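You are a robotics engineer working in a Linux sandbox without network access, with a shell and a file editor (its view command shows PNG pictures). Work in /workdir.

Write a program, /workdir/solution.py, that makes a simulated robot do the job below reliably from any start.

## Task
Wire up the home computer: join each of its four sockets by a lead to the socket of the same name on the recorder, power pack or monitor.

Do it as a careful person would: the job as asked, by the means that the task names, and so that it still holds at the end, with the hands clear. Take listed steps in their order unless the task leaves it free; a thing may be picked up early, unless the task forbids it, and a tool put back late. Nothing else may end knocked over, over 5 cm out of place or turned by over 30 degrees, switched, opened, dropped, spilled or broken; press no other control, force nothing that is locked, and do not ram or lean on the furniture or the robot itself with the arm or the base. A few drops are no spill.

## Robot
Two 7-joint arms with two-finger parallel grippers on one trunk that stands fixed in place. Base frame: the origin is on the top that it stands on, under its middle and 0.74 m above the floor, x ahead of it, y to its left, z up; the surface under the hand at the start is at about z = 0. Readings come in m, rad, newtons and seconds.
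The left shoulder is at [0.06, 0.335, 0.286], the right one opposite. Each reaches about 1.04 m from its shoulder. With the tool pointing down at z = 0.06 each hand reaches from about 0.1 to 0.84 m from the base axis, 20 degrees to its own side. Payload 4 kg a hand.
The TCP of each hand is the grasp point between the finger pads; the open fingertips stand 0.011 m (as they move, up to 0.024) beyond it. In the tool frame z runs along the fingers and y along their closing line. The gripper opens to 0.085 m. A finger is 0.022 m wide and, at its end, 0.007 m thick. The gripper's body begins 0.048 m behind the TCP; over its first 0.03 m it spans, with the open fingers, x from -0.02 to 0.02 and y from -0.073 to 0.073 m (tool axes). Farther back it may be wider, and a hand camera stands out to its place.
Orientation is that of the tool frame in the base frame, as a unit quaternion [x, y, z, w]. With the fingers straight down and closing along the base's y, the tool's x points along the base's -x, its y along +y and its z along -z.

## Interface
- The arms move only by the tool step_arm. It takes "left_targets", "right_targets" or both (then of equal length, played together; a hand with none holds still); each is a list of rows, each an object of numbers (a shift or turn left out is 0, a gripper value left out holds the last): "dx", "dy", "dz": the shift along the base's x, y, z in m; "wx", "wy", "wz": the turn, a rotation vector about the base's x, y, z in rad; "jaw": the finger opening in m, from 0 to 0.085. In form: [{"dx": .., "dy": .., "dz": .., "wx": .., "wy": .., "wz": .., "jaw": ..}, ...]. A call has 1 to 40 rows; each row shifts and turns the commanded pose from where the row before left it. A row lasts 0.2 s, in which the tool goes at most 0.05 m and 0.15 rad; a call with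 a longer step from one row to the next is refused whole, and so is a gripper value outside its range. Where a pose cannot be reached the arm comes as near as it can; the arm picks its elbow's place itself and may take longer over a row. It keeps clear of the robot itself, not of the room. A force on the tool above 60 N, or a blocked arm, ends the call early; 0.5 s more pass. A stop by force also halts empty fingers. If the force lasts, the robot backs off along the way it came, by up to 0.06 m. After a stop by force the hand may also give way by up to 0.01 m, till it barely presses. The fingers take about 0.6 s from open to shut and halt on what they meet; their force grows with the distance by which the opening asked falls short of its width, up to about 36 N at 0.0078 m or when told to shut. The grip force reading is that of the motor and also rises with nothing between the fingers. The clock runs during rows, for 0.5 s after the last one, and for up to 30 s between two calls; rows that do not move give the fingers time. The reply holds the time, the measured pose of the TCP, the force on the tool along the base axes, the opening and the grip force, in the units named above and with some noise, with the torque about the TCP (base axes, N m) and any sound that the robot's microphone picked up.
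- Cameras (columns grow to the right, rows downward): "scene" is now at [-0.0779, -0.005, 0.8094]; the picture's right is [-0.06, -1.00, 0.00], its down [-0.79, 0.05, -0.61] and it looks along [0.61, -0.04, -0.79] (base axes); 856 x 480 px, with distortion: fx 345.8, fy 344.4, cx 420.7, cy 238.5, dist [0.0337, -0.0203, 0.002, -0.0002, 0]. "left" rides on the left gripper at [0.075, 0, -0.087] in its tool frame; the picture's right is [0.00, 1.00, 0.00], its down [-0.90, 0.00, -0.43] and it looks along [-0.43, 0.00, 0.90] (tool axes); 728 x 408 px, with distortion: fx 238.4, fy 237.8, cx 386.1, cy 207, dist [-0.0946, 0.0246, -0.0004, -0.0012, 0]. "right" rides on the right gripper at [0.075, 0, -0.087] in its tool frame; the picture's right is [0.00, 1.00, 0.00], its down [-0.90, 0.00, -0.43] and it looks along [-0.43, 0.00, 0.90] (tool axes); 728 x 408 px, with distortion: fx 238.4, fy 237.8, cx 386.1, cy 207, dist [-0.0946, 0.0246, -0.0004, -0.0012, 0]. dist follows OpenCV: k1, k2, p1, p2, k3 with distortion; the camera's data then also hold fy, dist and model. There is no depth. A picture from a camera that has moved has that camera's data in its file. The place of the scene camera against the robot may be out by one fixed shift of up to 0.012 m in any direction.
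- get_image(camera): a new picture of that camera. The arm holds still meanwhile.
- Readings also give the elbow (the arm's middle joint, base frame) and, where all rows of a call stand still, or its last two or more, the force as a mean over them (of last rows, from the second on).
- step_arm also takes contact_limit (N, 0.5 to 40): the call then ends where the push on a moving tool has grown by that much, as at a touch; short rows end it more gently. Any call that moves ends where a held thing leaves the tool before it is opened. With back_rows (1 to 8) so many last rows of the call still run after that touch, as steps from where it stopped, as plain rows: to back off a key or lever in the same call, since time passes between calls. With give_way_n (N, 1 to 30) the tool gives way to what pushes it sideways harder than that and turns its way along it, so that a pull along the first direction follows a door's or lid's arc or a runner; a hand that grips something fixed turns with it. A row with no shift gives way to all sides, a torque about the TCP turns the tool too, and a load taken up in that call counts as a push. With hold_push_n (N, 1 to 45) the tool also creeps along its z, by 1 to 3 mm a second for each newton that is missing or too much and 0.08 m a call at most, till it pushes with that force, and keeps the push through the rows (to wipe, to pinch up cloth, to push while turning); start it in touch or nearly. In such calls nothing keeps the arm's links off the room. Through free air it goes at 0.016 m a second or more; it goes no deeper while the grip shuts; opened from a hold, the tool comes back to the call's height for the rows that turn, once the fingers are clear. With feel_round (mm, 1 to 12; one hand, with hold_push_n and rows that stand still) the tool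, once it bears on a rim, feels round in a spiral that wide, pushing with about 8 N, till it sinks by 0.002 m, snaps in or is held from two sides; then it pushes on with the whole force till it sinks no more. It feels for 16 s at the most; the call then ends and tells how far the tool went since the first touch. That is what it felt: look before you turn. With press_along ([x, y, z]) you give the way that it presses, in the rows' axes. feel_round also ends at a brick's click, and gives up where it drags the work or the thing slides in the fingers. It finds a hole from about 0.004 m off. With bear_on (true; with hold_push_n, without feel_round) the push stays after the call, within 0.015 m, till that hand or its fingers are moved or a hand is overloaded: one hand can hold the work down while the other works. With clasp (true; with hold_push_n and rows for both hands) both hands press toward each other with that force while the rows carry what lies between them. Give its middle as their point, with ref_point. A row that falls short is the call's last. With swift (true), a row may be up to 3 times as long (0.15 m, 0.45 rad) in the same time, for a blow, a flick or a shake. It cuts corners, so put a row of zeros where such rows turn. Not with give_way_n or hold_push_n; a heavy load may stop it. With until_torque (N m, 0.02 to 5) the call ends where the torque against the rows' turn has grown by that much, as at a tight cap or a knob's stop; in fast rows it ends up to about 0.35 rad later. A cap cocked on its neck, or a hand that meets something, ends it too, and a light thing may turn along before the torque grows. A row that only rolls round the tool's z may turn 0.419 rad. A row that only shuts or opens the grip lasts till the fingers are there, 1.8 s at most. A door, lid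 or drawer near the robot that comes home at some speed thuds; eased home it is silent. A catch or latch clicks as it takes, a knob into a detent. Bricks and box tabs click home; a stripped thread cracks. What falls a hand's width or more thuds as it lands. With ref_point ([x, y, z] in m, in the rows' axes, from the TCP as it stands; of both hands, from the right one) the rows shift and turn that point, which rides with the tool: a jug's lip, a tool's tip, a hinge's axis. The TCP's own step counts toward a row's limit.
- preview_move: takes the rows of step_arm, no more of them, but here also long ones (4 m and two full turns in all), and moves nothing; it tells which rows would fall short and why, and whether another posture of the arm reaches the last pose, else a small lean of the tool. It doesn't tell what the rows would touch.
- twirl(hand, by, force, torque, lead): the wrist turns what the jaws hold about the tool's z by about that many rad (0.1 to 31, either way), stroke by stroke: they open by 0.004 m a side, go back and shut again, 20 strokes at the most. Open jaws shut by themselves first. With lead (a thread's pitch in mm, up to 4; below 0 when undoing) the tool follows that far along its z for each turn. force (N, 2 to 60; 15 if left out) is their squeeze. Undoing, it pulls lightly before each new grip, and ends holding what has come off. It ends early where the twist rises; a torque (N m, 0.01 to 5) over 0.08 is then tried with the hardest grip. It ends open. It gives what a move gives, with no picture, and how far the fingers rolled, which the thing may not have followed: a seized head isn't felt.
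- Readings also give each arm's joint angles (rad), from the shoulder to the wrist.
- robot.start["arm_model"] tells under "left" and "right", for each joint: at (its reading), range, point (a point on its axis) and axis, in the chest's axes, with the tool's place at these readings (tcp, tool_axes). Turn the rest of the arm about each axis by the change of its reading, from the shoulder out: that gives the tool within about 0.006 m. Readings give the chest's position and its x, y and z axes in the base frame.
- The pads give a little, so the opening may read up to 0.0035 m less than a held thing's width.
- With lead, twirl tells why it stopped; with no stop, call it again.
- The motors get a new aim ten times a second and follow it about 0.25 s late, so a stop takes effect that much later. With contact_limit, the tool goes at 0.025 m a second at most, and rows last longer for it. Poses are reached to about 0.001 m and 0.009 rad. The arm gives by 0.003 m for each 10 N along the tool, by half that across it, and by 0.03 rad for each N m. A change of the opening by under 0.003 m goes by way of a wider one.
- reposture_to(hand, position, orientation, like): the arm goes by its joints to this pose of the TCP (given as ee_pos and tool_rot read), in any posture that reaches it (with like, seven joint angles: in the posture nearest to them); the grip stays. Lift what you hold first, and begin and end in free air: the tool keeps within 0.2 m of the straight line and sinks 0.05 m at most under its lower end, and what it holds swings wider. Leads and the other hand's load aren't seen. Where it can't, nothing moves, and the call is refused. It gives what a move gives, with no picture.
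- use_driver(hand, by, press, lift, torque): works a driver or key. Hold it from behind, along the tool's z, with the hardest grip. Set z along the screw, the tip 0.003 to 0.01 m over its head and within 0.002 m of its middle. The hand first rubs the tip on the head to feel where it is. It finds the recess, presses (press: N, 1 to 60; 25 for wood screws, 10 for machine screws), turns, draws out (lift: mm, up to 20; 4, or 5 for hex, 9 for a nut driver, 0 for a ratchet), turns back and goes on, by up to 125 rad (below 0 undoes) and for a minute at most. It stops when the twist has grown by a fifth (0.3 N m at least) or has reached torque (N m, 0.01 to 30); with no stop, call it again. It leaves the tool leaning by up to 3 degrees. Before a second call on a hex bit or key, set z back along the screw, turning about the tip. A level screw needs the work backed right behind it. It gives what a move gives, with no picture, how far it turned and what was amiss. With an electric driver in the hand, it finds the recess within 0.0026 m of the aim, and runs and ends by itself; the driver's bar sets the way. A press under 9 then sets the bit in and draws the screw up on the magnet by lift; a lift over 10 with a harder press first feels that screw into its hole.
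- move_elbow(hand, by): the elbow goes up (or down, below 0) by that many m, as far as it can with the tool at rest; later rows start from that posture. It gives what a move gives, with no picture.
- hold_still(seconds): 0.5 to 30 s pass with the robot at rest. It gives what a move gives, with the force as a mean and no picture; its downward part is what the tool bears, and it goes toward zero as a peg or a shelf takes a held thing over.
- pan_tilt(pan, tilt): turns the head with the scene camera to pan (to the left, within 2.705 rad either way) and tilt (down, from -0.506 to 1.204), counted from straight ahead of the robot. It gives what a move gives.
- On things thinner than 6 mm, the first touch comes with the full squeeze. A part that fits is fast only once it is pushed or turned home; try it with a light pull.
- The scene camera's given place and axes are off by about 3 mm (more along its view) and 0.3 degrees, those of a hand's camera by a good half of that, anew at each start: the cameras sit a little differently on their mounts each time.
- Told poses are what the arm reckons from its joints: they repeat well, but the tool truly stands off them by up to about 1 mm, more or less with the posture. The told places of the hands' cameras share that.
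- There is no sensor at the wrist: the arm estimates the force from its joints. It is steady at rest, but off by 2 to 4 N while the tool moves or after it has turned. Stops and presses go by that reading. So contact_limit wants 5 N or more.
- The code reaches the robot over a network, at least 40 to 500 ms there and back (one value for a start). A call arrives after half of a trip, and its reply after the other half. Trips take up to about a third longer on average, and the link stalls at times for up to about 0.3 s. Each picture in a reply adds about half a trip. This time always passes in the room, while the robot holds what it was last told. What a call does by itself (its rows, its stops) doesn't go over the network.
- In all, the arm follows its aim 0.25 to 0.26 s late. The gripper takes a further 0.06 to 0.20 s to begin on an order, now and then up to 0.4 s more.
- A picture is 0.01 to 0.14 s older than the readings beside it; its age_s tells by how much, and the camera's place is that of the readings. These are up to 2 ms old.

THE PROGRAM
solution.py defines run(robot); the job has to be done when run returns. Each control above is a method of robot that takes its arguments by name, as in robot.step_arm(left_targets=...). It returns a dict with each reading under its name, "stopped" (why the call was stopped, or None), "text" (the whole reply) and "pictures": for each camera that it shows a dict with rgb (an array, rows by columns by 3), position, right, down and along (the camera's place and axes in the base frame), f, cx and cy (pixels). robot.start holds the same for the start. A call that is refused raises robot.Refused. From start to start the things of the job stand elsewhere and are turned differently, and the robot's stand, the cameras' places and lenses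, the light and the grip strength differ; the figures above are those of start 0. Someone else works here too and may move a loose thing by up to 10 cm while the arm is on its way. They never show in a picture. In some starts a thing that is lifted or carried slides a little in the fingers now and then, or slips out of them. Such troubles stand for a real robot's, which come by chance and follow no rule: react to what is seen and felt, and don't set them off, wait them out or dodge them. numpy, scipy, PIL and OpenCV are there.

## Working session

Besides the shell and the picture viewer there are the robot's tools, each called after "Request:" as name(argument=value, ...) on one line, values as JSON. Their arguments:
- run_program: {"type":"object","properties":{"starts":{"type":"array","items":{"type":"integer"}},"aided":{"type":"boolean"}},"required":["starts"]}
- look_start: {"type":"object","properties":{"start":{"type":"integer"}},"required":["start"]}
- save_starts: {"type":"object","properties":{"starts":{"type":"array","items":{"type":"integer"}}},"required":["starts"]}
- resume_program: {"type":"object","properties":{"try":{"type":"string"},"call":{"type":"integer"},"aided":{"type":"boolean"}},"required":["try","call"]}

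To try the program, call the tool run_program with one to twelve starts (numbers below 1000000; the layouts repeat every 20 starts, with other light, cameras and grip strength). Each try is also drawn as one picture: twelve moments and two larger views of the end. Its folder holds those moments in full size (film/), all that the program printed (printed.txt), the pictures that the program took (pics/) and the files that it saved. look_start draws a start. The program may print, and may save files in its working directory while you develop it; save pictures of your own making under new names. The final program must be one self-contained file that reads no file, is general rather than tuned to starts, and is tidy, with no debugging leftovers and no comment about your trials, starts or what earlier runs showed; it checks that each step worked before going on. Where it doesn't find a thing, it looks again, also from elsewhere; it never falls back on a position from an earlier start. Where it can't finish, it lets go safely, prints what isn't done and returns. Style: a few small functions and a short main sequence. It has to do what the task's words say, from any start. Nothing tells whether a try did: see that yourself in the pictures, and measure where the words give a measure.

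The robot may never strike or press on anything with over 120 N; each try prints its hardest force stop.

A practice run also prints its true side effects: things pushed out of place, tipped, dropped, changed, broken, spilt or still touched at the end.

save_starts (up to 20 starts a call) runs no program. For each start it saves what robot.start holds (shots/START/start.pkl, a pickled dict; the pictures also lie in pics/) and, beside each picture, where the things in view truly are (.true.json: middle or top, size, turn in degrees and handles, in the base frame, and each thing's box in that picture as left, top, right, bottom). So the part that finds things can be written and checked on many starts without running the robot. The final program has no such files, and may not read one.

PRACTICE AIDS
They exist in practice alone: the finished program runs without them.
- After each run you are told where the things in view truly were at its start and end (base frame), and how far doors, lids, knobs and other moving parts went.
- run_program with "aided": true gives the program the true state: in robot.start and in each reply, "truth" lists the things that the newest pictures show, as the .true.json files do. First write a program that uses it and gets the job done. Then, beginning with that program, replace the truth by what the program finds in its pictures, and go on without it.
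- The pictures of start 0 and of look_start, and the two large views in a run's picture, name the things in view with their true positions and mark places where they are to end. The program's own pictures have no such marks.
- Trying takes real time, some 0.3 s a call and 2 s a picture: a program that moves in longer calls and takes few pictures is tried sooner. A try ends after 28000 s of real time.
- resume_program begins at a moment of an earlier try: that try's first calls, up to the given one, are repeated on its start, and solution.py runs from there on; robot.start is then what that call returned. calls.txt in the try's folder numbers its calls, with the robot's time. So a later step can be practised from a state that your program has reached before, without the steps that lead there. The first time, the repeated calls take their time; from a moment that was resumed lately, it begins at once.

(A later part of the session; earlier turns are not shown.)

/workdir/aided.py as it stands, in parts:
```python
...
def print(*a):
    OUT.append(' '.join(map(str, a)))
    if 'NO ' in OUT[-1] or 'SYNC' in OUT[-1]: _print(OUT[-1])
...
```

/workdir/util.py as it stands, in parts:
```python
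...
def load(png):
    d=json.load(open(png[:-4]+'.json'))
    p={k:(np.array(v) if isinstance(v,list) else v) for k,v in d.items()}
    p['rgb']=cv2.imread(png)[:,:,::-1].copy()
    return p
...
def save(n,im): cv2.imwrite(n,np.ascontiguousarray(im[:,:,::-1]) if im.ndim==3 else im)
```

Request:
run_program(starts=[37580,37581,37582,37583,37584,37585,37586,37587,37588,37589], aided=false)

```text
start 37580: the program ran to its end; ended at 448 s after 282 calls; force stops 0; side effects: none; picture: runs/053_start37580/film.png
truly, at the start (base frame, m): white lead middle [0.665, -0.245, -0.003]; white plug middle [0.556, -0.112, 0.006], turned 83.0 degrees; white plug middle [0.528, -0.348, 0.006], turned 83.0 degrees; grey lead middle [0.635, -0.221, 0.003]; grey plug middle [0.543, -0.155, 0.006], turned 90.0 degrees; grey plug middle [0.542, -0.285, 0.006], turned 90.0 degrees; blue lead middle [0.647, 0.074, 0.002]; blue plug middle [0.494, 0.01, 0.006], turned 65.0 degrees; blue plug middle [0.616, 0.224, 0.006], turned 67.0 degrees; yellow lead middle [0.658, 0.155, -0.001]; yellow plug middle [0.571, -0.069, 0.006], turned 111.0 degrees; yellow plug middle [0.474, 0.312, 0.006], turned 101.0 degrees; power pack middle [0.335, 0.156, 0.031], turned 89.0 degrees; power resistor middle [0.448, -0.515, 0.115], turned 98.0 degrees; test monitor middle [0.297, 0.314, 0.095], turned 90.0 degrees; data recorder middle [0.295, -0.297, 0.033], turned 90.0 degrees
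truly, at the end (base frame, m): white lead middle [0.552, -0.219, 0.012]; white plug middle [0.434, -0.097, 0.032], turned 89.0 degrees; white plug middle [0.419, -0.327, 0.032], turned 90.0 degrees; grey lead middle [0.519, -0.216, 0.018]; grey plug middle [0.435, -0.157, 0.032], turned 90.0 degrees; grey plug middle [0.419, -0.268, 0.032], turned 90.0 degrees; blue lead middle [0.561, 0.075, 0.014]; blue plug middle [0.437, -0.007, 0.032], turned 90.0 degrees; blue plug middle [0.462, 0.153, 0.032], turned 89.0 degrees; yellow lead middle [0.571, 0.177, 0.011]; yellow plug middle [0.438, 0.053, 0.032], turned 89.0 degrees; yellow plug middle [0.424, 0.315, 0.032], turned 90.0 degrees; power resistor middle [0.448, -0.515, 0.115], turned 98.0 degrees; test monitor middle [0.297, 0.314, 0.095], turned 90.0 degrees; fuse middle [0.45, -0.585, 0.113], turned -175.0 degrees; data recorder middle [0.294, -0.298, 0.033], turned 90.0 degrees
All four leads are plugged in.

start 37581: the program ran to its end; ended at 598 s after 310 calls; force stops 0; side effects: none; picture: runs/053_start37581/film.png
truly, at the start (base frame, m): white lead middle [0.637, -0.236, 0.002]; white plug middle [0.512, -0.115, 0.006], turned 90.0 degrees; white plug middle [0.511, -0.355, 0.006], turned 90.0 degrees; grey lead middle [0.616, -0.287, 0.003]; grey plug middle [0.554, -0.193, 0.006], turned 69.0 degrees; grey plug middle [0.506, -0.314, 0.006], turned 69.0 degrees; blue lead middle [0.684, 0.063, -0.004]; blue plug middle [0.617, -0.082, 0.006], turned 104.0 degrees; blue plug middle [0.556, 0.159, 0.006], turned 104.0 degrees; yellow lead middle [0.66, 0.136, 0.002]; yellow plug middle [0.539, -0.076, 0.006], turned 90.0 degrees; yellow plug middle [0.54, 0.319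, 0.006], turned 90.0 degrees; power pack middle [0.3, 0.165, 0.031], turned 89.0 degrees; power resistor middle [0.448, -0.515, 0.115], turned 98.0 degrees; data recorder middle [0.304, -0.302, 0.033], turned 91.0 degrees; test monitor middle [0.307, 0.332, 0.095], turned 89.0 degrees
truly, at the end (base frame, m): white lead middle [0.549, -0.217, 0.012]; white plug middle [0.422, -0.101, 0.032], turned 91.0 degrees; white plug middle [0.426, -0.33, 0.032], turned 91.0 degrees; grey lead middle [0.516, -0.214, 0.018]; grey plug middle [0.423, -0.161, 0.032], turned 91.0 degrees; grey plug middle [0.425, -0.27, 0.032], turned 91.0 degrees; blue lead middle [0.536, 0.077, 0.014]; blue plug middle [0.423, -0.011, 0.032], turned 91.0 degrees; blue plug middle [0.427, 0.164, 0.032], turned 89.0 degrees; yellow lead middle [0.575, 0.19, 0.012]; yellow plug middle [0.422, 0.048, 0.032], turned 90.0 degrees; yellow plug middle [0.434, 0.329, 0.032], turned 89.0 degrees; power resistor middle [0.448, -0.515, 0.115], turned 98.0 degrees; test monitor middle [0.307, 0.332, 0.095], turned 89.0 degrees; fuse middle [0.45, -0.585, 0.113], turned -175.0 degrees; data recorder middle [0.3, -0.302, 0.033], turned 91.0 degrees
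All four leads are plugged in.

start 37582: the program ran to its end; ended at 491 s after 299 calls; force stops 0; side effects: none; picture: runs/053_start37582/film.png
truly, at the start (base frame, m): white lead middle [0.602, -0.26, 0.002]; white plug middle [0.493, -0.125, 0.006], turned 83.0 degrees; white plug middle [0.463, -0.363, 0.006], turned 83.0 degrees; grey lead middle [0.577, -0.247, 0.003]; grey plug middle [0.49, -0.177, 0.006], turned 86.0 degrees; grey plug middle [0.482, -0.306, 0.006], turned 86.0 degrees; blue lead middle [0.62, 0.211, 0.005]; blue plug middle [0.586, 0.052, 0.007], turned 120.0 degrees; blue plug middle [0.474, 0.272, 0.006], turned 116.0 degrees; yellow lead middle [0.613, 0.171, 0.002]; yellow plug middle [0.483, -0.029, 0.006], turned 91.0 degrees; yellow plug middle [0.48, 0.366, 0.006], turned 86.0 degrees; power resistor middle [0.448, -0.515, 0.115], turned 98.0 degrees; data recorder middle [0.304, -0.299, 0.033], turned 94.0 degrees; fuse middle [0.45, -0.585, 0.113], turned -175.0 degrees; power pack middle [0.313, 0.166, 0.031], turned 93.0 degrees
truly, at the end (base frame, m): white lead middle [0.557, -0.207, 0.012]; white plug middle [0.432, -0.094, 0.032], turned 90.0 degrees; white plug middle [0.43, -0.319, 0.032], turned 94.0 degrees; grey lead middle [0.521, -0.206, 0.018]; grey plug middle [0.431, -0.154, 0.032], turned 90.0 degrees; grey plug middle [0.426, -0.26, 0.032], turned 94.0 degrees; blue lead middle [0.547, 0.086, 0.015]; blue plug middle [0.434, -0.004, 0.032], turned 90.0 degrees; blue plug middle [0.44, 0.173, 0.032], turned 94.0 degrees; yellow lead middle [0.587, 0.18, 0.009]; yellow plug middle [0.434, 0.056, 0.032], turned 89.0 degrees; yellow plug middle [0.432, 0.327, 0.032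], turned 86.0 degrees; power resistor middle [0.448, -0.515, 0.115], turned 98.0 degrees; test monitor middle [0.305, 0.335, 0.095], turned 86.0 degrees; fuse middle [0.45, -0.585, 0.113], turned -175.0 degrees; data recorder middle [0.302, -0.299, 0.033], turned 94.0 degrees
All four leads are plugged in.

start 37583: the program ran to its end; ended at 535 s after 281 calls; force stops 0; side effects: none; picture: runs/053_start37583/film.png
truly, at the start (base frame, m): white lead middle [0.665, -0.277, 0.002]; white plug middle [0.527, -0.172, 0.006], turned 97.0 degrees; white plug middle [0.555, -0.411, 0.006], turned 97.0 degrees; grey lead middle [0.635, -0.327, 0.003]; grey plug middle [0.592, -0.223, 0.006], turned 58.0 degrees; grey plug middle [0.523, -0.333, 0.006], turned 58.0 degrees; blue lead middle [0.665, 0.064, 0.002]; blue plug middle [0.54, -0.037, 0.006], turned 78.0 degrees; blue plug middle [0.592, 0.207, 0.006], turned 78.0 degrees; yellow lead middle [0.693, 0.08, 0.002]; yellow plug middle [0.581, -0.131, 0.006], turned 96.0 degrees; yellow plug middle [0.538, 0.262, 0.006], turned 96.0 degrees; data recorder middle [0.355, -0.351, 0.033], turned 98.0 degrees; power resistor middle [0.498, -0.565, 0.115], turned 98.0 degrees; fume fan plug middle [0.292, -0.582, 0.143], turned 90.0 degrees; power pack middle [0.373, 0.109, 0.031], turned 93.0 degrees
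truly, at the end (base frame, m): white lead middle [0.602, -0.252, 0.012]; white plug middle [0.469, -0.147, 0.032], turned 90.0 degrees; white plug middle [0.481, -0.365, 0.032], turned 98.0 degrees; grey lead middle [0.563, -0.251, 0.017]; grey plug middle [0.469, -0.207, 0.032], turned 90.0 degrees; grey plug middle [0.472, -0.305, 0.032], turned 97.0 degrees; blue lead middle [0.595, 0.029, 0.014]; blue plug middle [0.471, -0.057, 0.032], turned 90.0 degrees; blue plug middle [0.5, 0.117, 0.032], turned 94.0 degrees; yellow lead middle [0.628, 0.127, 0.01]; yellow plug middle [0.471, 0.003, 0.032], turned 90.0 degrees; yellow plug middle [0.477, 0.285, 0.032], turned 86.0 degrees; test monitor middle [0.351, 0.294, 0.095], turned 86.0 degrees; power resistor middle [0.498, -0.565, 0.115], turned 98.0 degrees; data recorder middle [0.353, -0.352, 0.033], turned 98.0 degrees; power pack middle [0.373, 0.109, 0.031], turned 93.0 degrees
All four leads are plugged in.

start 37584: the program ran to its end; ended at 814 s after 407 calls; force stops 0; side effects: none; picture: runs/053_start37584/film.png
truly, at the start (base frame, m): white lead middle [0.606, -0.271, 0.002]; white plug middle [0.487, -0.145, 0.006], turned 87.0 degrees; white plug middle [0.475, -0.385, 0.006], turned 87.0 degrees; grey lead middle [0.599, -0.274, 0.003]; grey plug middle [0.509, -0.207, 0.006], turned 89.0 degrees; grey plug middle [0.506, -0.337, 0.006], turned 89.0 degrees; blue lead middle [0.657, 0.107, 0.002]; blue plug middle [0.573, -0.028, 0.006], turned 97.0 degrees; blue plug middle [0.539, 0.218, 0.006], turned 98.0 degrees; yellow lead middle [0.66, 0.109, -0.002]; yellow plug middle [0.534, -0.085, 0.006], turned 90.0 degrees; yellow plug middle [0.523, 0.308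, 0.006], turned 89.0 degrees; test monitor middle [0.317, 0.319, 0.095], turned 91.0 degrees; power pack middle [0.309, 0.152, 0.031], turned 90.0 degrees; power resistor middle [0.448, -0.515, 0.115], turned 98.0 degrees; data recorder middle [0.302, -0.305, 0.033], turned 94.0 degrees
truly, at the end (base frame, m): white lead middle [0.548, -0.216, 0.012]; white plug middle [0.422, -0.099, 0.032], turned 89.0 degrees; white plug middle [0.424, -0.332, 0.032], turned 93.0 degrees; grey lead middle [0.512, -0.214, 0.016]; grey plug middle [0.42, -0.159, 0.031], turned 89.0 degrees; grey plug middle [0.421, -0.272, 0.032], turned 93.0 degrees; blue lead middle [0.544, 0.075, 0.014]; blue plug middle [0.426, -0.009, 0.032], turned 89.0 degrees; blue plug middle [0.437, 0.153, 0.032], turned 90.0 degrees; yellow lead middle [0.557, 0.133, 0.011]; yellow plug middle [0.427, 0.05, 0.032], turned 88.0 degrees; yellow plug middle [0.444, 0.323, 0.032], turned 92.0 degrees; power resistor middle [0.448, -0.515, 0.115], turned 98.0 degrees; test monitor middle [0.317, 0.32, 0.095], turned 91.0 degrees; fuse middle [0.45, -0.585, 0.113], turned -175.0 degrees; data recorder middle [0.297, -0.308, 0.033], turned 93.0 degrees
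Looking again: the plug has not gone home in the MIC socket.
Looking again: the plug has not gone home in the MIC socket.
All four leads are plugged in.

start 37585: the program ran to its end; ended at 539 s after 288 calls; force stops 0; side effects: none; picture: runs/053_start37585/film.png
truly, at the start (base frame, m): white lead middle [0.606, -0.282, -0.001]; white plug middle [0.487, -0.157, 0.006], turned 87.0 degrees; white plug middle [0.475, -0.395, 0.006], turned 87.0 degrees; grey lead middle [0.546, -0.308, 0.003]; grey plug middle [0.477, -0.219, 0.006], turned 73.0 degrees; grey plug middle [0.439, -0.343, 0.006], turned 73.0 degrees; blue lead middle [0.586, 0.119, 0.003]; blue plug middle [0.529, -0.03, 0.007], turned 109.0 degrees; blue plug middle [0.451, 0.207, 0.006], turned 109.0 degrees; yellow lead middle [0.557, 0.065, 0.003]; yellow plug middle [0.402, -0.117, 0.006], turned 83.0 degrees; yellow plug middle [0.449, 0.275, 0.006], turned 83.0 degrees; power resistor middle [0.398, -0.565, 0.115], turned 98.0 degrees; fuse middle [0.4, -0.635, 0.113], turned -175.0 degrees; data recorder middle [0.26, -0.36, 0.033], turned 94.0 degrees; fuse middle [0.4, -0.665, 0.113], turned 170.0 degrees
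truly, at the end (base frame, m): white lead middle [0.503, -0.263, 0.012]; white plug middle [0.373, -0.147, 0.032], turned 91.0 degrees; white plug middle [0.383, -0.383, 0.032], turned 93.0 degrees; grey lead middle [0.468, -0.26, 0.018]; grey plug middle [0.373, -0.207, 0.032], turned 91.0 degrees; grey plug middle [0.381, -0.323, 0.032], turned 94.0 degrees; blue lead middle [0.495, 0.029, 0.014]; blue plug middle [0.373, -0.057, 0.032], turned 91.0 degrees; blue plug middle [0.395, 0.109, 0.032], turned 85.0 degrees; yellow lead middle [0.501, 0.084, 0.012]; yellow plug middle [0.372, 0.003, 0.032], turned 90.0 degrees; yellow plug middle [0.38, 0.283, 0.032], turned 88.0 degrees; power resistor middle [0.398, -0.565, 0.115], turned 98.0 degrees; test monitor middle [0.253, 0.286, 0.095], turned 88.0 degrees; data recorder middle [0.257, -0.36, 0.033], turned 93.0 degrees; fuse middle [0.4, -0.635, 0.113], turned -175.0 degrees
All four leads are plugged in.

start 37586: the program ran to its end; ended at 489 s after 302 calls; force stops 0; side effects: none; picture: runs/053_start37586/film.png
truly, at the start (base frame, m): white lead middle [0.632, -0.352, 0.002]; white plug middle [0.551, -0.199, 0.006], turned 72.0 degrees; white plug middle [0.476, -0.427, 0.006], turned 72.0 degrees; grey lead middle [0.568, -0.272, 0.003]; grey plug middle [0.475, -0.205, 0.006], turned 91.0 degrees; grey plug middle [0.477, -0.335, 0.006], turned 91.0 degrees; blue lead middle [0.575, 0.116, 0.002]; blue plug middle [0.465, -0.001, 0.006], turned 86.0 degrees; blue plug middle [0.484, 0.248, 0.006], turned 86.0 degrees; yellow lead middle [0.661, 0.086, -0.01]; yellow plug middle [0.503, -0.094, 0.006], turned 86.0 degrees; yellow plug middle [0.551, 0.295, 0.006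], turned 83.0 degrees; power resistor middle [0.448, -0.565, 0.115], turned 98.0 degrees; power pack middle [0.295, 0.115, 0.031], turned 90.0 degrees; data recorder middle [0.295, -0.348, 0.033], turned 90.0 degrees; test monitor middle [0.295, 0.273, 0.095], turned 90.0 degrees
truly, at the end (base frame, m): white lead middle [0.552, -0.267, 0.012]; white plug middle [0.433, -0.149, 0.032], turned 91.0 degrees; white plug middle [0.421, -0.377, 0.032], turned 90.0 degrees; grey lead middle [0.518, -0.27, 0.019]; grey plug middle [0.434, -0.209, 0.032], turned 91.0 degrees; grey plug middle [0.419, -0.317, 0.032], turned 90.0 degrees; blue lead middle [0.538, 0.032, 0.014]; blue plug middle [0.434, -0.059, 0.032], turned 91.0 degrees; blue plug middle [0.422, 0.115, 0.032], turned 90.0 degrees; yellow lead middle [0.58, 0.123, 0.011]; yellow plug middle [0.433, 0.001, 0.032], turned 90.0 degrees; yellow plug middle [0.422, 0.273, 0.032], turned 90.0 degrees; test monitor middle [0.295, 0.273, 0.095], turned 90.0 degrees; power resistor middle [0.448, -0.565, 0.115], turned 98.0 degrees; data recorder middle [0.294, -0.347, 0.033], turned 90.0 degrees; fuse middle [0.45, -0.635, 0.113], turned -175.0 degrees
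All four leads are plugged in.

start 37587: the program ran to its end; ended at 650 s after 361 calls; force stops 0; side effects: none; picture: runs/053_start37587/film.png
truly, at the start (base frame, m): white lead middle [0.686, -0.31, 0.002]; white plug middle [0.587, -0.168, 0.006], turned 79.0 degrees; white plug middle [0.539, -0.403, 0.006], turned 78.0 degrees; grey lead middle [0.624, -0.286, 0.003]; grey plug middle [0.529, -0.215, 0.006], turned 92.0 degrees; grey plug middle [0.534, -0.345, 0.006], turned 92.0 degrees; blue lead middle [0.657, 0.089, 0.004]; blue plug middle [0.535, -0.015, 0.006], turned 80.0 degrees; blue plug middle [0.581, 0.231, 0.006], turned 79.0 degrees; yellow lead middle [0.729, -0.01, -0.031]; yellow plug middle [0.606, -0.209, 0.006], turned 97.0 degrees; yellow plug middle [0.605, 0.177, 0.006], turned 89.0 degrees; power resistor middle [0.498, -0.565, 0.115], turned 98.0 degrees; fuse middle [0.5, -0.635, 0.113], turned -175.0 degrees; power pack middle [0.359, 0.115, 0.031], turned 88.0 degrees; fuse middle [0.5, -0.665, 0.113], turned 170.0 degrees
truly, at the end (base frame, m): white lead middle [0.602, -0.269, 0.012]; white plug middle [0.483, -0.149, 0.032], turned 91.0 degrees; white plug middle [0.472, -0.386, 0.032], turned 91.0 degrees; grey lead middle [0.568, -0.28, 0.018]; grey plug middle [0.484, -0.209, 0.032], turned 91.0 degrees; grey plug middle [0.47, -0.326, 0.032], turned 91.0 degrees; blue lead middle [0.595, 0.023, 0.014]; blue plug middle [0.484, -0.059, 0.032], turned 90.0 degrees; blue plug middle [0.486, 0.111, 0.032], turned 88.0 degrees; yellow lead middle [0.631, 0.128, 0.012]; yellow plug middle [0.483, 0.001, 0.032], turned 90.0 degrees; yellow plug middle [0.48, 0.28, 0.032], turned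 90.0 degrees; test monitor middle [0.353, 0.278, 0.095], turned 91.0 degrees; power resistor middle [0.498, -0.565, 0.115], turned 98.0 degrees; data recorder middle [0.346, -0.359, 0.033], turned 91.0 degrees; power pack middle [0.359, 0.116, 0.031], turned 88.0 degrees
truly, parts that move: fume fan switch turns from 0 (shut) to 24 (open) degrees: -0 at the start, -0 to -0 on the way, -0 at the end
Looking again: the left arm was stopped: stopped in row 3 (left hand): the held thing left the tool; the commanded pose is now the measured one.
All four leads are plugged in.

start 37588: the program ran to its end; ended at 540 s after 303 calls; force stops 0; side effects: none; picture: runs/053_start37588/film.png
truly, at the start (base frame, m): white lead middle [0.666, -0.255, 0.004]; white plug middle [0.524, -0.157, 0.006], turned 99.0 degrees; white plug middle [0.561, -0.393, 0.006], turned 99.0 degrees; grey lead middle [0.681, -0.221, 0.003]; grey plug middle [0.568, -0.217, 0.006], turned 124.0 degrees; grey plug middle [0.64, -0.325, 0.006], turned 123.0 degrees; blue lead middle [0.729, 0.042, -0.004]; blue plug middle [0.605, -0.075, 0.006], turned 88.0 degrees; blue plug middle [0.655, 0.175, 0.006], turned 85.0 degrees; yellow lead middle [0.679, 0.115, 0.002]; yellow plug middle [0.59, -0.109, 0.006], turned 105.0 degrees; yellow plug middle [0.518, 0.28, 0.006], turned 102.0 degrees; power resistor middle [0.498, -0.565, 0.115], turned 98.0 degrees; data recorder middle [0.358, -0.349, 0.033], turned 91.0 degrees; fuse middle [0.5, -0.635, 0.113], turned -175.0 degrees; power pack middle [0.345, 0.115, 0.031], turned 90.0 degrees
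truly, at the end (base frame, m): white lead middle [0.598, -0.263, 0.012]; white plug middle [0.469, -0.147, 0.032], turned 90.0 degrees; white plug middle [0.476, -0.377, 0.032], turned 91.0 degrees; grey lead middle [0.564, -0.261, 0.018]; grey plug middle [0.469, -0.207, 0.032], turned 90.0 degrees; grey plug middle [0.475, -0.317, 0.032], turned 90.0 degrees; blue lead middle [0.584, 0.032, 0.016]; blue plug middle [0.472, -0.058, 0.032], turned 90.0 degrees; blue plug middle [0.472, 0.115, 0.032], turned 90.0 degrees; yellow lead middle [0.604, 0.123, 0.011]; yellow plug middle [0.471, 0.002, 0.032], turned 90.0 degrees; yellow plug middle [0.476, 0.286, 0.032], turned 87.0 degrees; test monitor middle [0.35, 0.293, 0.095], turned 87.0 degrees; power resistor middle [0.498, -0.565, 0.115], turned 98.0 degrees; data recorder middle [0.351, -0.348, 0.033], turned 91.0 degrees; power pack middle [0.345, 0.115, 0.031], turned 90.0 degrees
All four leads are plugged in.

start 37589: the program ran to its end; ended at 598 s after 310 calls; force stops 0; side effects: none; picture: runs/053_start37589/film.png
truly, at the start (base frame, m): white lead middle [0.611, -0.258, 0.002]; white plug middle [0.506, -0.121, 0.006], turned 81.0 degrees; white plug middle [0.469, -0.358, 0.006], turned 81.0 degrees; grey lead middle [0.604, -0.235, 0.003]; grey plug middle [0.504, -0.183, 0.006], turned 98.0 degrees; grey plug middle [0.522, -0.312, 0.006], turned 98.0 degrees; blue lead middle [0.614, 0.136, 0.002]; blue plug middle [0.488, 0.036, 0.006], turned 78.0 degrees; blue plug middle [0.542, 0.28, 0.006], turned 78.0 degrees; yellow lead middle [0.638, 0.153, 0.002]; yellow plug middle [0.497, -0.039, 0.006], turned 88.0 degrees; yellow plug middle [0.511, 0.356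, 0.006], turned 88.0 degrees; power resistor middle [0.448, -0.515, 0.115], turned 98.0 degrees; data recorder middle [0.295, -0.297, 0.033], turned 90.0 degrees; power pack middle [0.295, 0.165, 0.031], turned 90.0 degrees; test monitor middle [0.297, 0.324, 0.095], turned 89.0 degrees
truly, at the end (base frame, m): white lead middle [0.547, -0.222, 0.012]; white plug middle [0.423, -0.105, 0.032], turned 88.0 degrees; white plug middle [0.419, -0.328, 0.032], turned 90.0 degrees; grey lead middle [0.512, -0.218, 0.018]; grey plug middle [0.421, -0.165, 0.032], turned 88.0 degrees; grey plug middle [0.419, -0.268, 0.032], turned 90.0 degrees; blue lead middle [0.535, 0.076, 0.014]; blue plug middle [0.429, -0.015, 0.032], turned 88.0 degrees; blue plug middle [0.422, 0.165, 0.032], turned 90.0 degrees; yellow lead middle [0.582, 0.172, 0.01]; yellow plug middle [0.432, 0.045, 0.032], turned 88.0 degrees; yellow plug middle [0.424, 0.323, 0.032], turned 89.0 degrees; power resistor middle [0.448, -0.515, 0.115], turned 98.0 degrees; test monitor middle [0.297, 0.324, 0.095], turned 89.0 degrees; fuse middle [0.45, -0.585, 0.113], turned -175.0 degrees; data recorder middle [0.294, -0.298, 0.033], turned 90.0 degrees
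All four leads are plugged in.
```

View /workdir/runs/053_start37584/film.png

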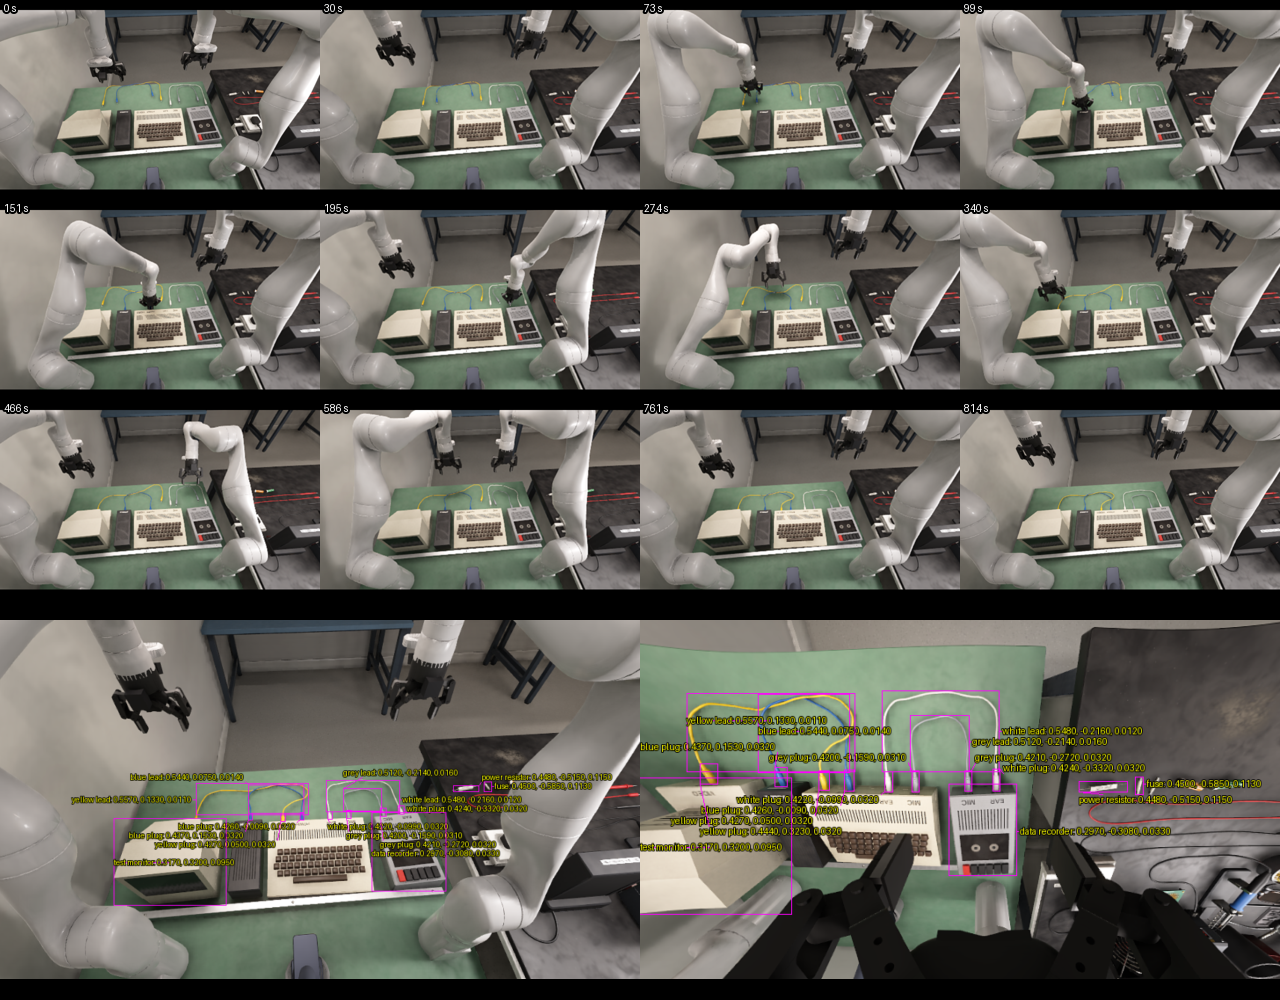

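View /workdir/runs/053_start37587/film.png

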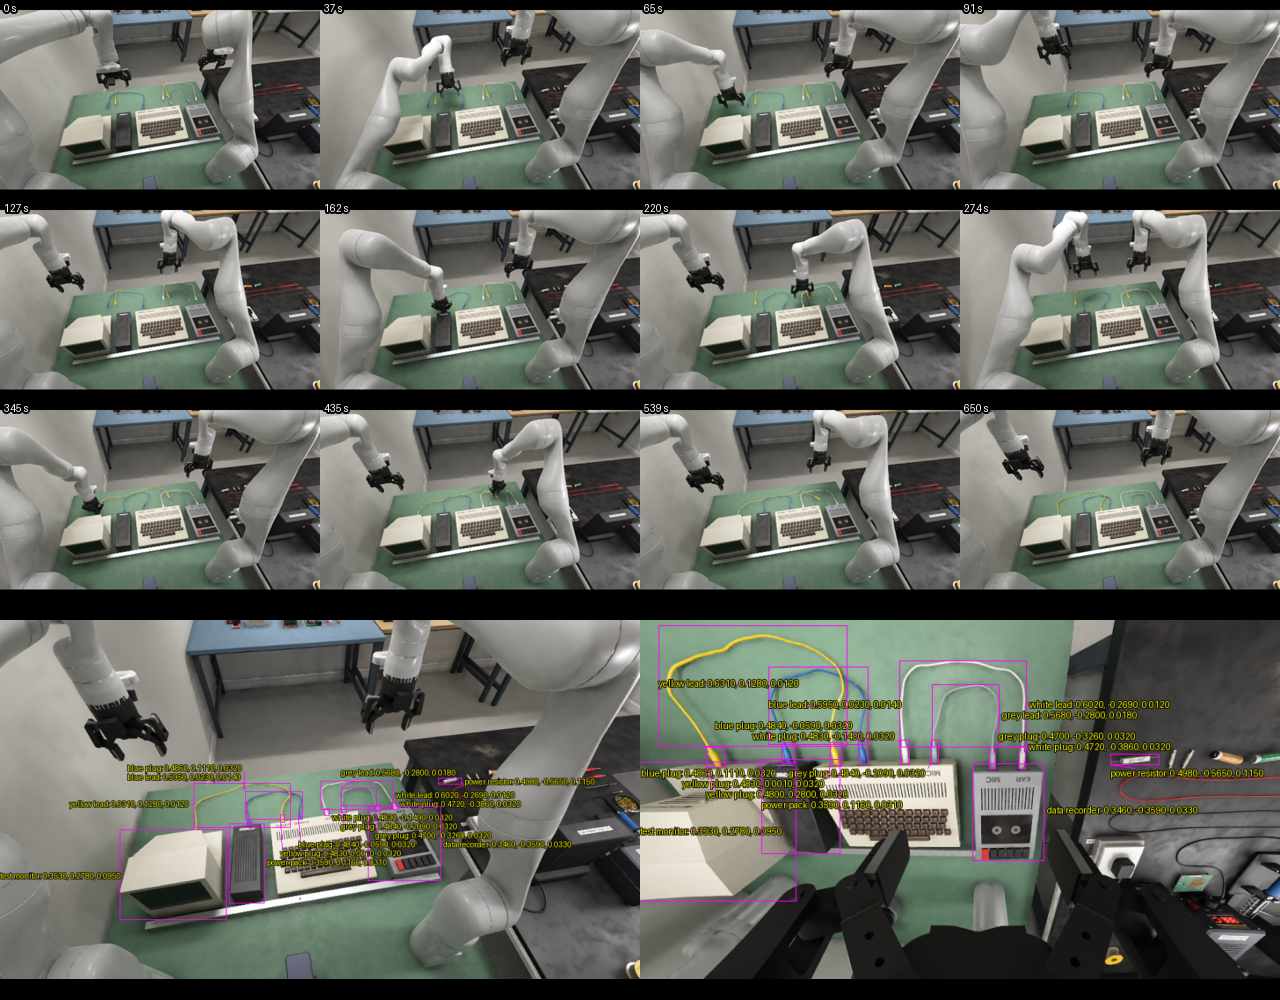

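```bash
cd /workdir && md5sum solution.py && ls runs/053_start37587 runs/053_start37587/film | head -40; grep -n -i -E "left the tool|thud|stopped" runs/053_start3758*/calls.txt | head -20; echo; sed -n 1,5p runs/053_start37587/calls.txt; cat runs/053_start37587/printed.txt
```

```text
62c64507b36a9316d4aa5b85c5e7e54b  solution.py
runs/053_start37587:
calls.txt
film
film.png
pics
printed.txt
solution.py

runs/053_start37587/film:
00_0s.png
01_37s.png
02_65s.png
03_91s.png
04_127s.png
05_162s.png
06_220s.png
07_274s.png
08_345s.png
09_435s.png
10_539s.png
11_650s.png

1 2.2 s move_elbow
2 3.1 s step_arm
3 6.8 s step_arm
4 15.7 s reposture_to
5 16.7 s move_elbow
Looking again: the left arm was stopped: stopped in row 3 (left hand): the held thing left the tool; the commanded pose is now the measured one.
All four leads are plugged in.
```

```bash
cd /workdir && grep -n move_elbow runs/053_start37587/calls.txt | head -12; echo; ls runs/053_start37587/pics | grep png | head -80 | tr '\n' ' '; echo; echo; grep -n move_elbow runs/053_start37584/calls.txt | head -20
```

```text
1:1 2.2 s move_elbow
5:5 16.7 s move_elbow
33:33 80.6 s move_elbow
37:37 94.4 s move_elbow
337:337 585.9 s move_elbow
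341:341 601.8 s move_elbow
354:354 630.5 s move_elbow
358:358 643.3 s move_elbow

000_left.png 000_right.png 000_scene.png 013_left.png 016_left.png 020_right.png 023_right.png 025_right.png 028_left.png 032_left.png 034_left.png 055_left.png 058_left.png 062_right.png 064_right.png 067_right.png 069_left.png 073_left.png 075_left.png 082_left.png 099_left.png 101_left.png 103_right.png 107_right.png 109_right.png 115_right.png 136_right.png 138_right.png 140_left.png 144_right.png 146_right.png 152_right.png 172_right.png 174_right.png 177_left.png 180_right.png 182_right.png 188_right.png 206_right.png 208_right.png 210_left.png 213_left.png 216_left.png 218_left.png 225_left.png 241_left.png 244_left.png 246_right.png 249_right.png 251_right.png 257_right.png 274_right.png 277_right.png 279_left.png 282_right.png 284_right.png 296_left.png 298_right.png 302_right.png 304_right.png 309_right.png 327_right.png 329_right.png 331_left.png 334_right.png 336_right.png 348_left.png 350_right.png 354_right.png 356_right.png 361_right.png 378_right.png 389_left.png 391_left.png 394_right.png 396_right.png 

1:1 2.0 s move_elbow
5:5 16.9 s move_elbow
118:118 242.1 s move_elbow
122:122 258.6 s move_elbow
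207:207 419.6 s move_elbow
211:211 436.0 s move_elbow
383:383 746.6 s move_elbow
387:387 762.7 s move_elbow
400:400 793.6 s move_elbow
404:404 807.3 s move_elbow
```

```bash
cd /workdir && python3 - <<'E'
# start pack x, end pack-side blue plug (x, y), start pack y
rows={37580:(0.335,0.156,0.462,0.153),37581:(0.3,0.165,0.427,0.164),37582:(0.313,0.166,0.44,0.173),37583:(0.373,0.109,0.5,0.117),
37584:(0.309,0.152,0.437,0.153),37586:(0.295,0.115,0.422,0.115),37587:(0.359,0.115,0.486,0.111),37588:(0.345,0.115,0.472,0.115),37589:(0.295,0.165,0.422,0.165)}
import math
for k,(x,y,px,py) in rows.items(): print(k,'pack centre to its plug, mm:',round(1000*math.hypot(px-x,py-y)))
E
ls shots 2>/dev/null | head -30 | tr '\n' ' '; python3 - <<'E'
import json,glob
for f in sorted(glob.glob('/workdir/shots/5/pics/*.true.json'))+sorted(glob.glob('/workdir/shots/7/pics/*.true.json')):
    d=json.load(open(f))
    items=d if isinstance(d,list) else d.get('things',d)
    for it in items:
        s=json.dumps(it)
        if 'pack' in s or 'recorder' in s or 'monitor' in s: print(f.split('shots/')[1], s[:170])
E
```

```text
37580 pack centre to its plug, mm: 127
37581 pack centre to its plug, mm: 127
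37582 pack centre to its plug, mm: 127
37583 pack centre to its plug, mm: 127
37584 pack centre to its plug, mm: 128
37586 pack centre to its plug, mm: 127
37587 pack centre to its plug, mm: 127
37588 pack centre to its plug, mm: 127
37589 pack centre to its plug, mm: 127
0 1 10 100 101 102 103 104 105 106 107 108 109 11 110 111 112 113 114 115 116 117 118 119 12 120 121 122 123 124 5/pics/000_left.true.json {"name": "data recorder", "centre": [0.26, -0.36, 0.033], "size": [0.14, 0.22, 0.065], "yaw": 94.0, "tilt": 0, "foot_top_z": [0.0, 0.065], "box": [-30, -26, 191, 153]}
5/pics/000_left.true.json {"name": "power pack", "centre": [0.268, 0.119, 0.031], "size": [0.084, 0.22, 0.062], "yaw": 85.0, "tilt": 0, "foot_top_z": [0.0, 0.062], "box": [376, -8, 457, 156]}
5/pics/000_left.true.json {"name": "test monitor", "centre": [0.253, 0.286, 0.095], "size": [0.18, 0.22, 0.19], "yaw": 88.0, "tilt": 0, "foot_top_z": [0.0, 0.19], "box": [444, -13, 739, 151]}
5/pics/000_right.true.json {"name": "data recorder", "centre": [0.26, -0.36, 0.033], "size": [0.14, 0.22, 0.065], "yaw": 94.0, "tilt": 0, "foot_top_z": [0.0, 0.065], "box": [266, -8, 404, 97]}
5/pics/000_right.true.json {"name": "power pack", "centre": [0.268, 0.119, 0.031], "size": [0.084, 0.22, 0.062], "yaw": 85.0, "tilt": 0, "foot_top_z": [0.0, 0.062], "box": [633, -24, 797, 109]}
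5/pics/000_right.true.json {"name": "test monitor", "centre": [0.253, 0.286, 0.095], "size": [0.18, 0.22, 0.19], "yaw": 88.0, "tilt": 0, "foot_top_z": [0.0, 0.19], "box": [759, 71, 777, 90]}
5/pics/000_scene.true.json {"name": "data recorder", "centre": [0.26, -0.36, 0.033], "size": [0.14, 0.22, 0.065], "yaw": 94.0, "tilt": 0, "foot_top_z": [0.0, 0.065], "box": [529, 258, 621, 357]}
5/pics/000_scene.true.json {"name": "power pack", "centre": [0.268, 0.119, 0.031], "size": [0.084, 0.22, 0.062], "yaw": 85.0, "tilt": 0, "foot_top_z": [0.0, 0.062], "box": [341, 256, 394, 354]}
5/pics/000_scene.true.json {"name": "test monitor", "centre": [0.253, 0.286, 0.095], "size": [0.18, 0.22, 0.19], "yaw": 88.0, "tilt": 0, "foot_top_z": [0.0, 0.19], "box": [209, 262, 346, 362]}
7/pics/000_left.true.json {"name": "power pack", "centre": [0.359, 0.115, 0.031], "size": [0.084, 0.22, 0.062], "yaw": 88.0, "tilt": 0, "foot_top_z": [0.0, 0.062], "box": [366, -8, 452, 170]}
7/pics/000_left.true.json {"name": "test monitor", "centre": [0.353, 0.278, 0.095], "size": [0.18, 0.22, 0.19], "yaw": 91.0, "tilt": 0, "foot_top_z": [0.0, 0.19], "box": [443, -24, 797, 166]}
7/pics/000_left.true.json {"name": "data recorder", "centre": [0.346, -0.359, 0.033], "size": [0.14, 0.22, 0.065], "yaw": 91.0, "tilt": 0, "foot_top_z": [0.0, 0.065], "box": [-30, -26, 143, 163]}
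7/pics/000_right.true.json {"name": "power pack", "centre": [0.359, 0.115, 0.031], "size": [0.084, 0.22, 0.062], "yaw": 88.0, "tilt": 0, "foot_top_z": [0.0, 0.062], "box": [609, -24, 797, 174]}
7/pics/000_right.true.json {"name": "test monitor", "centre": [0.353, 0.278, 0.095], "size": [0.18, 0.22, 0.19], "yaw": 91.0, "tilt": 0, "foot_top_z": [0.0, 0.19], "box": [686, 46, 781, 169]}
7/pics/000_right.true.json {"name": "data recorder", "centre": [0.346, -0.359, 0.033], "size": [0.14, 0.22, 0.065], "yaw": 91.0, "tilt": 0, "foot_top_z": [0.0, 0.065], "box": [271, -8, 400, 161]}
7/pics/000_scene.true.json {"name": "power pack", "centre": [0.359, 0.115, 0.031], "size": [0.084, 0.22, 0.062], "yaw": 88.0, "tilt": 0, "foot_top_z": [0.0, 0.062], "box": [346, 228, 389, 313]}
7/pics/000_scene.true.json {"name": "test monitor", "centre": [0.353, 0.278, 0.095], "size": [0.18, 0.22, 0.19], "yaw": 91.0, "tilt": 0, "foot_top_z": [0.0, 0.19], "box": [229, 226, 346, 320]}
7/pics/000_scene.true.json {"name": "data recorder", "centre": [0.346, -0.359, 0.033], "size": [0.14, 0.22, 0.065], "yaw": 91.0, "tilt": 0, "foot_top_z": [0.0, 0.065], "box": [515, 227, 600, 311]}
```

```bash
cd /workdir && sed -n 22,38p runs/053_start37587/calls.txt; python3 - <<'E'
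from PIL import Image
p='/workdir/runs/053_start37587/pics/'
names=['028_left','032_left','034_left','069_left']
ims=[Image.open(p+n+'.png').convert('RGB') for n in names]
w,h=ims[0].size
o=Image.new('RGB',(2*w,2*h))
for i,im in enumerate(ims): o.paste(im,((i%2)*w,(i//2)*h))
o.save('/tmp/slip37587.png')
E
```

```text
22 62.6 s step_arm
23 65.0 s step_arm
24 65.2 s get_image
25 67.6 s step_arm
26 67.8 s get_image
27 69.3 s step_arm
28 71.6 s step_arm
29 72.9 s step_arm
30 77.0 s step_arm
31 78.1 s step_arm
32 79.6 s step_arm
33 80.6 s move_elbow
34 82.1 s step_arm
35 91.2 s step_arm
36 93.4 s reposture_to
37 94.4 s move_elbow
38 95.3 s step_arm
```

View /tmp/slip37587.png

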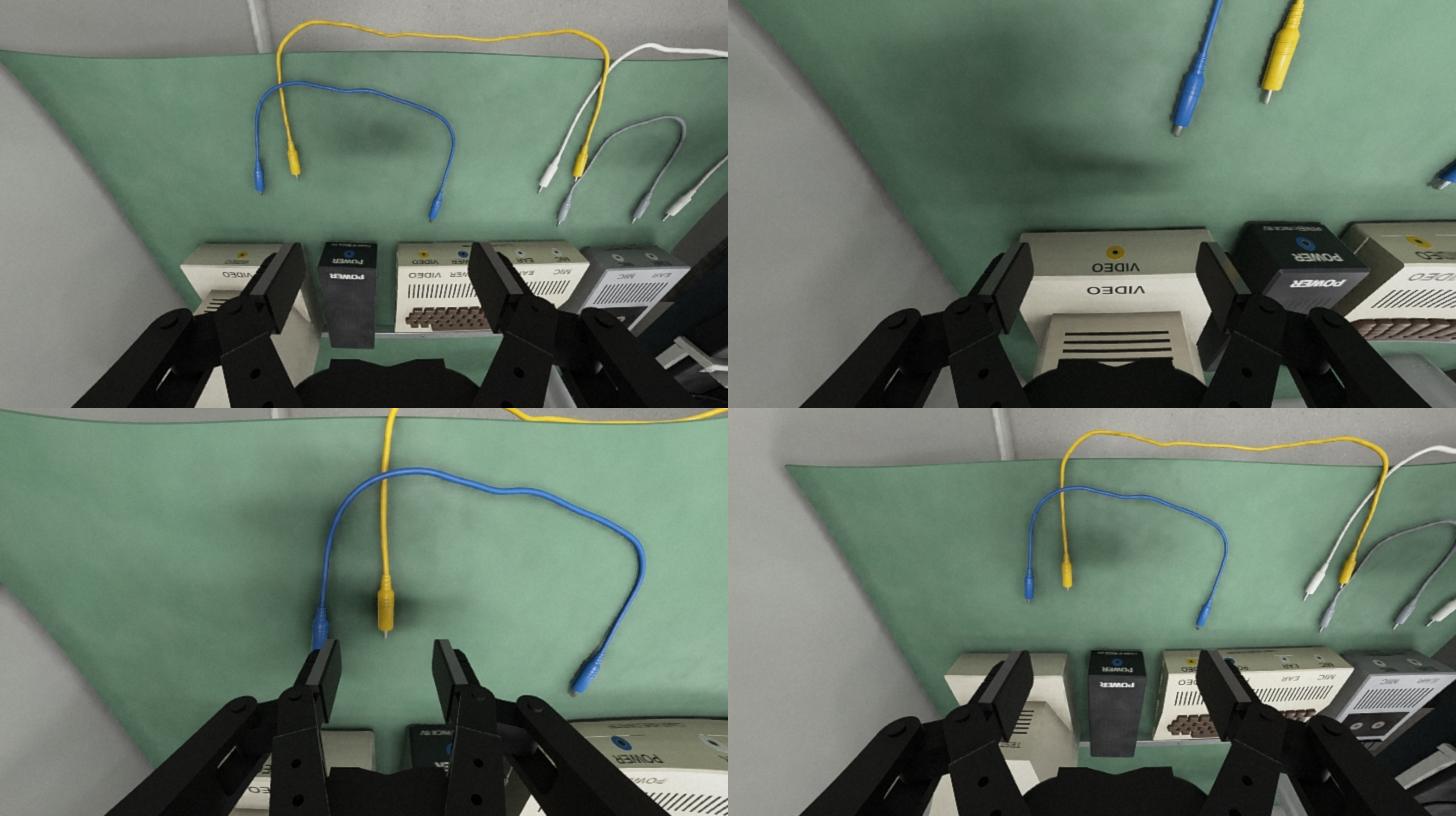

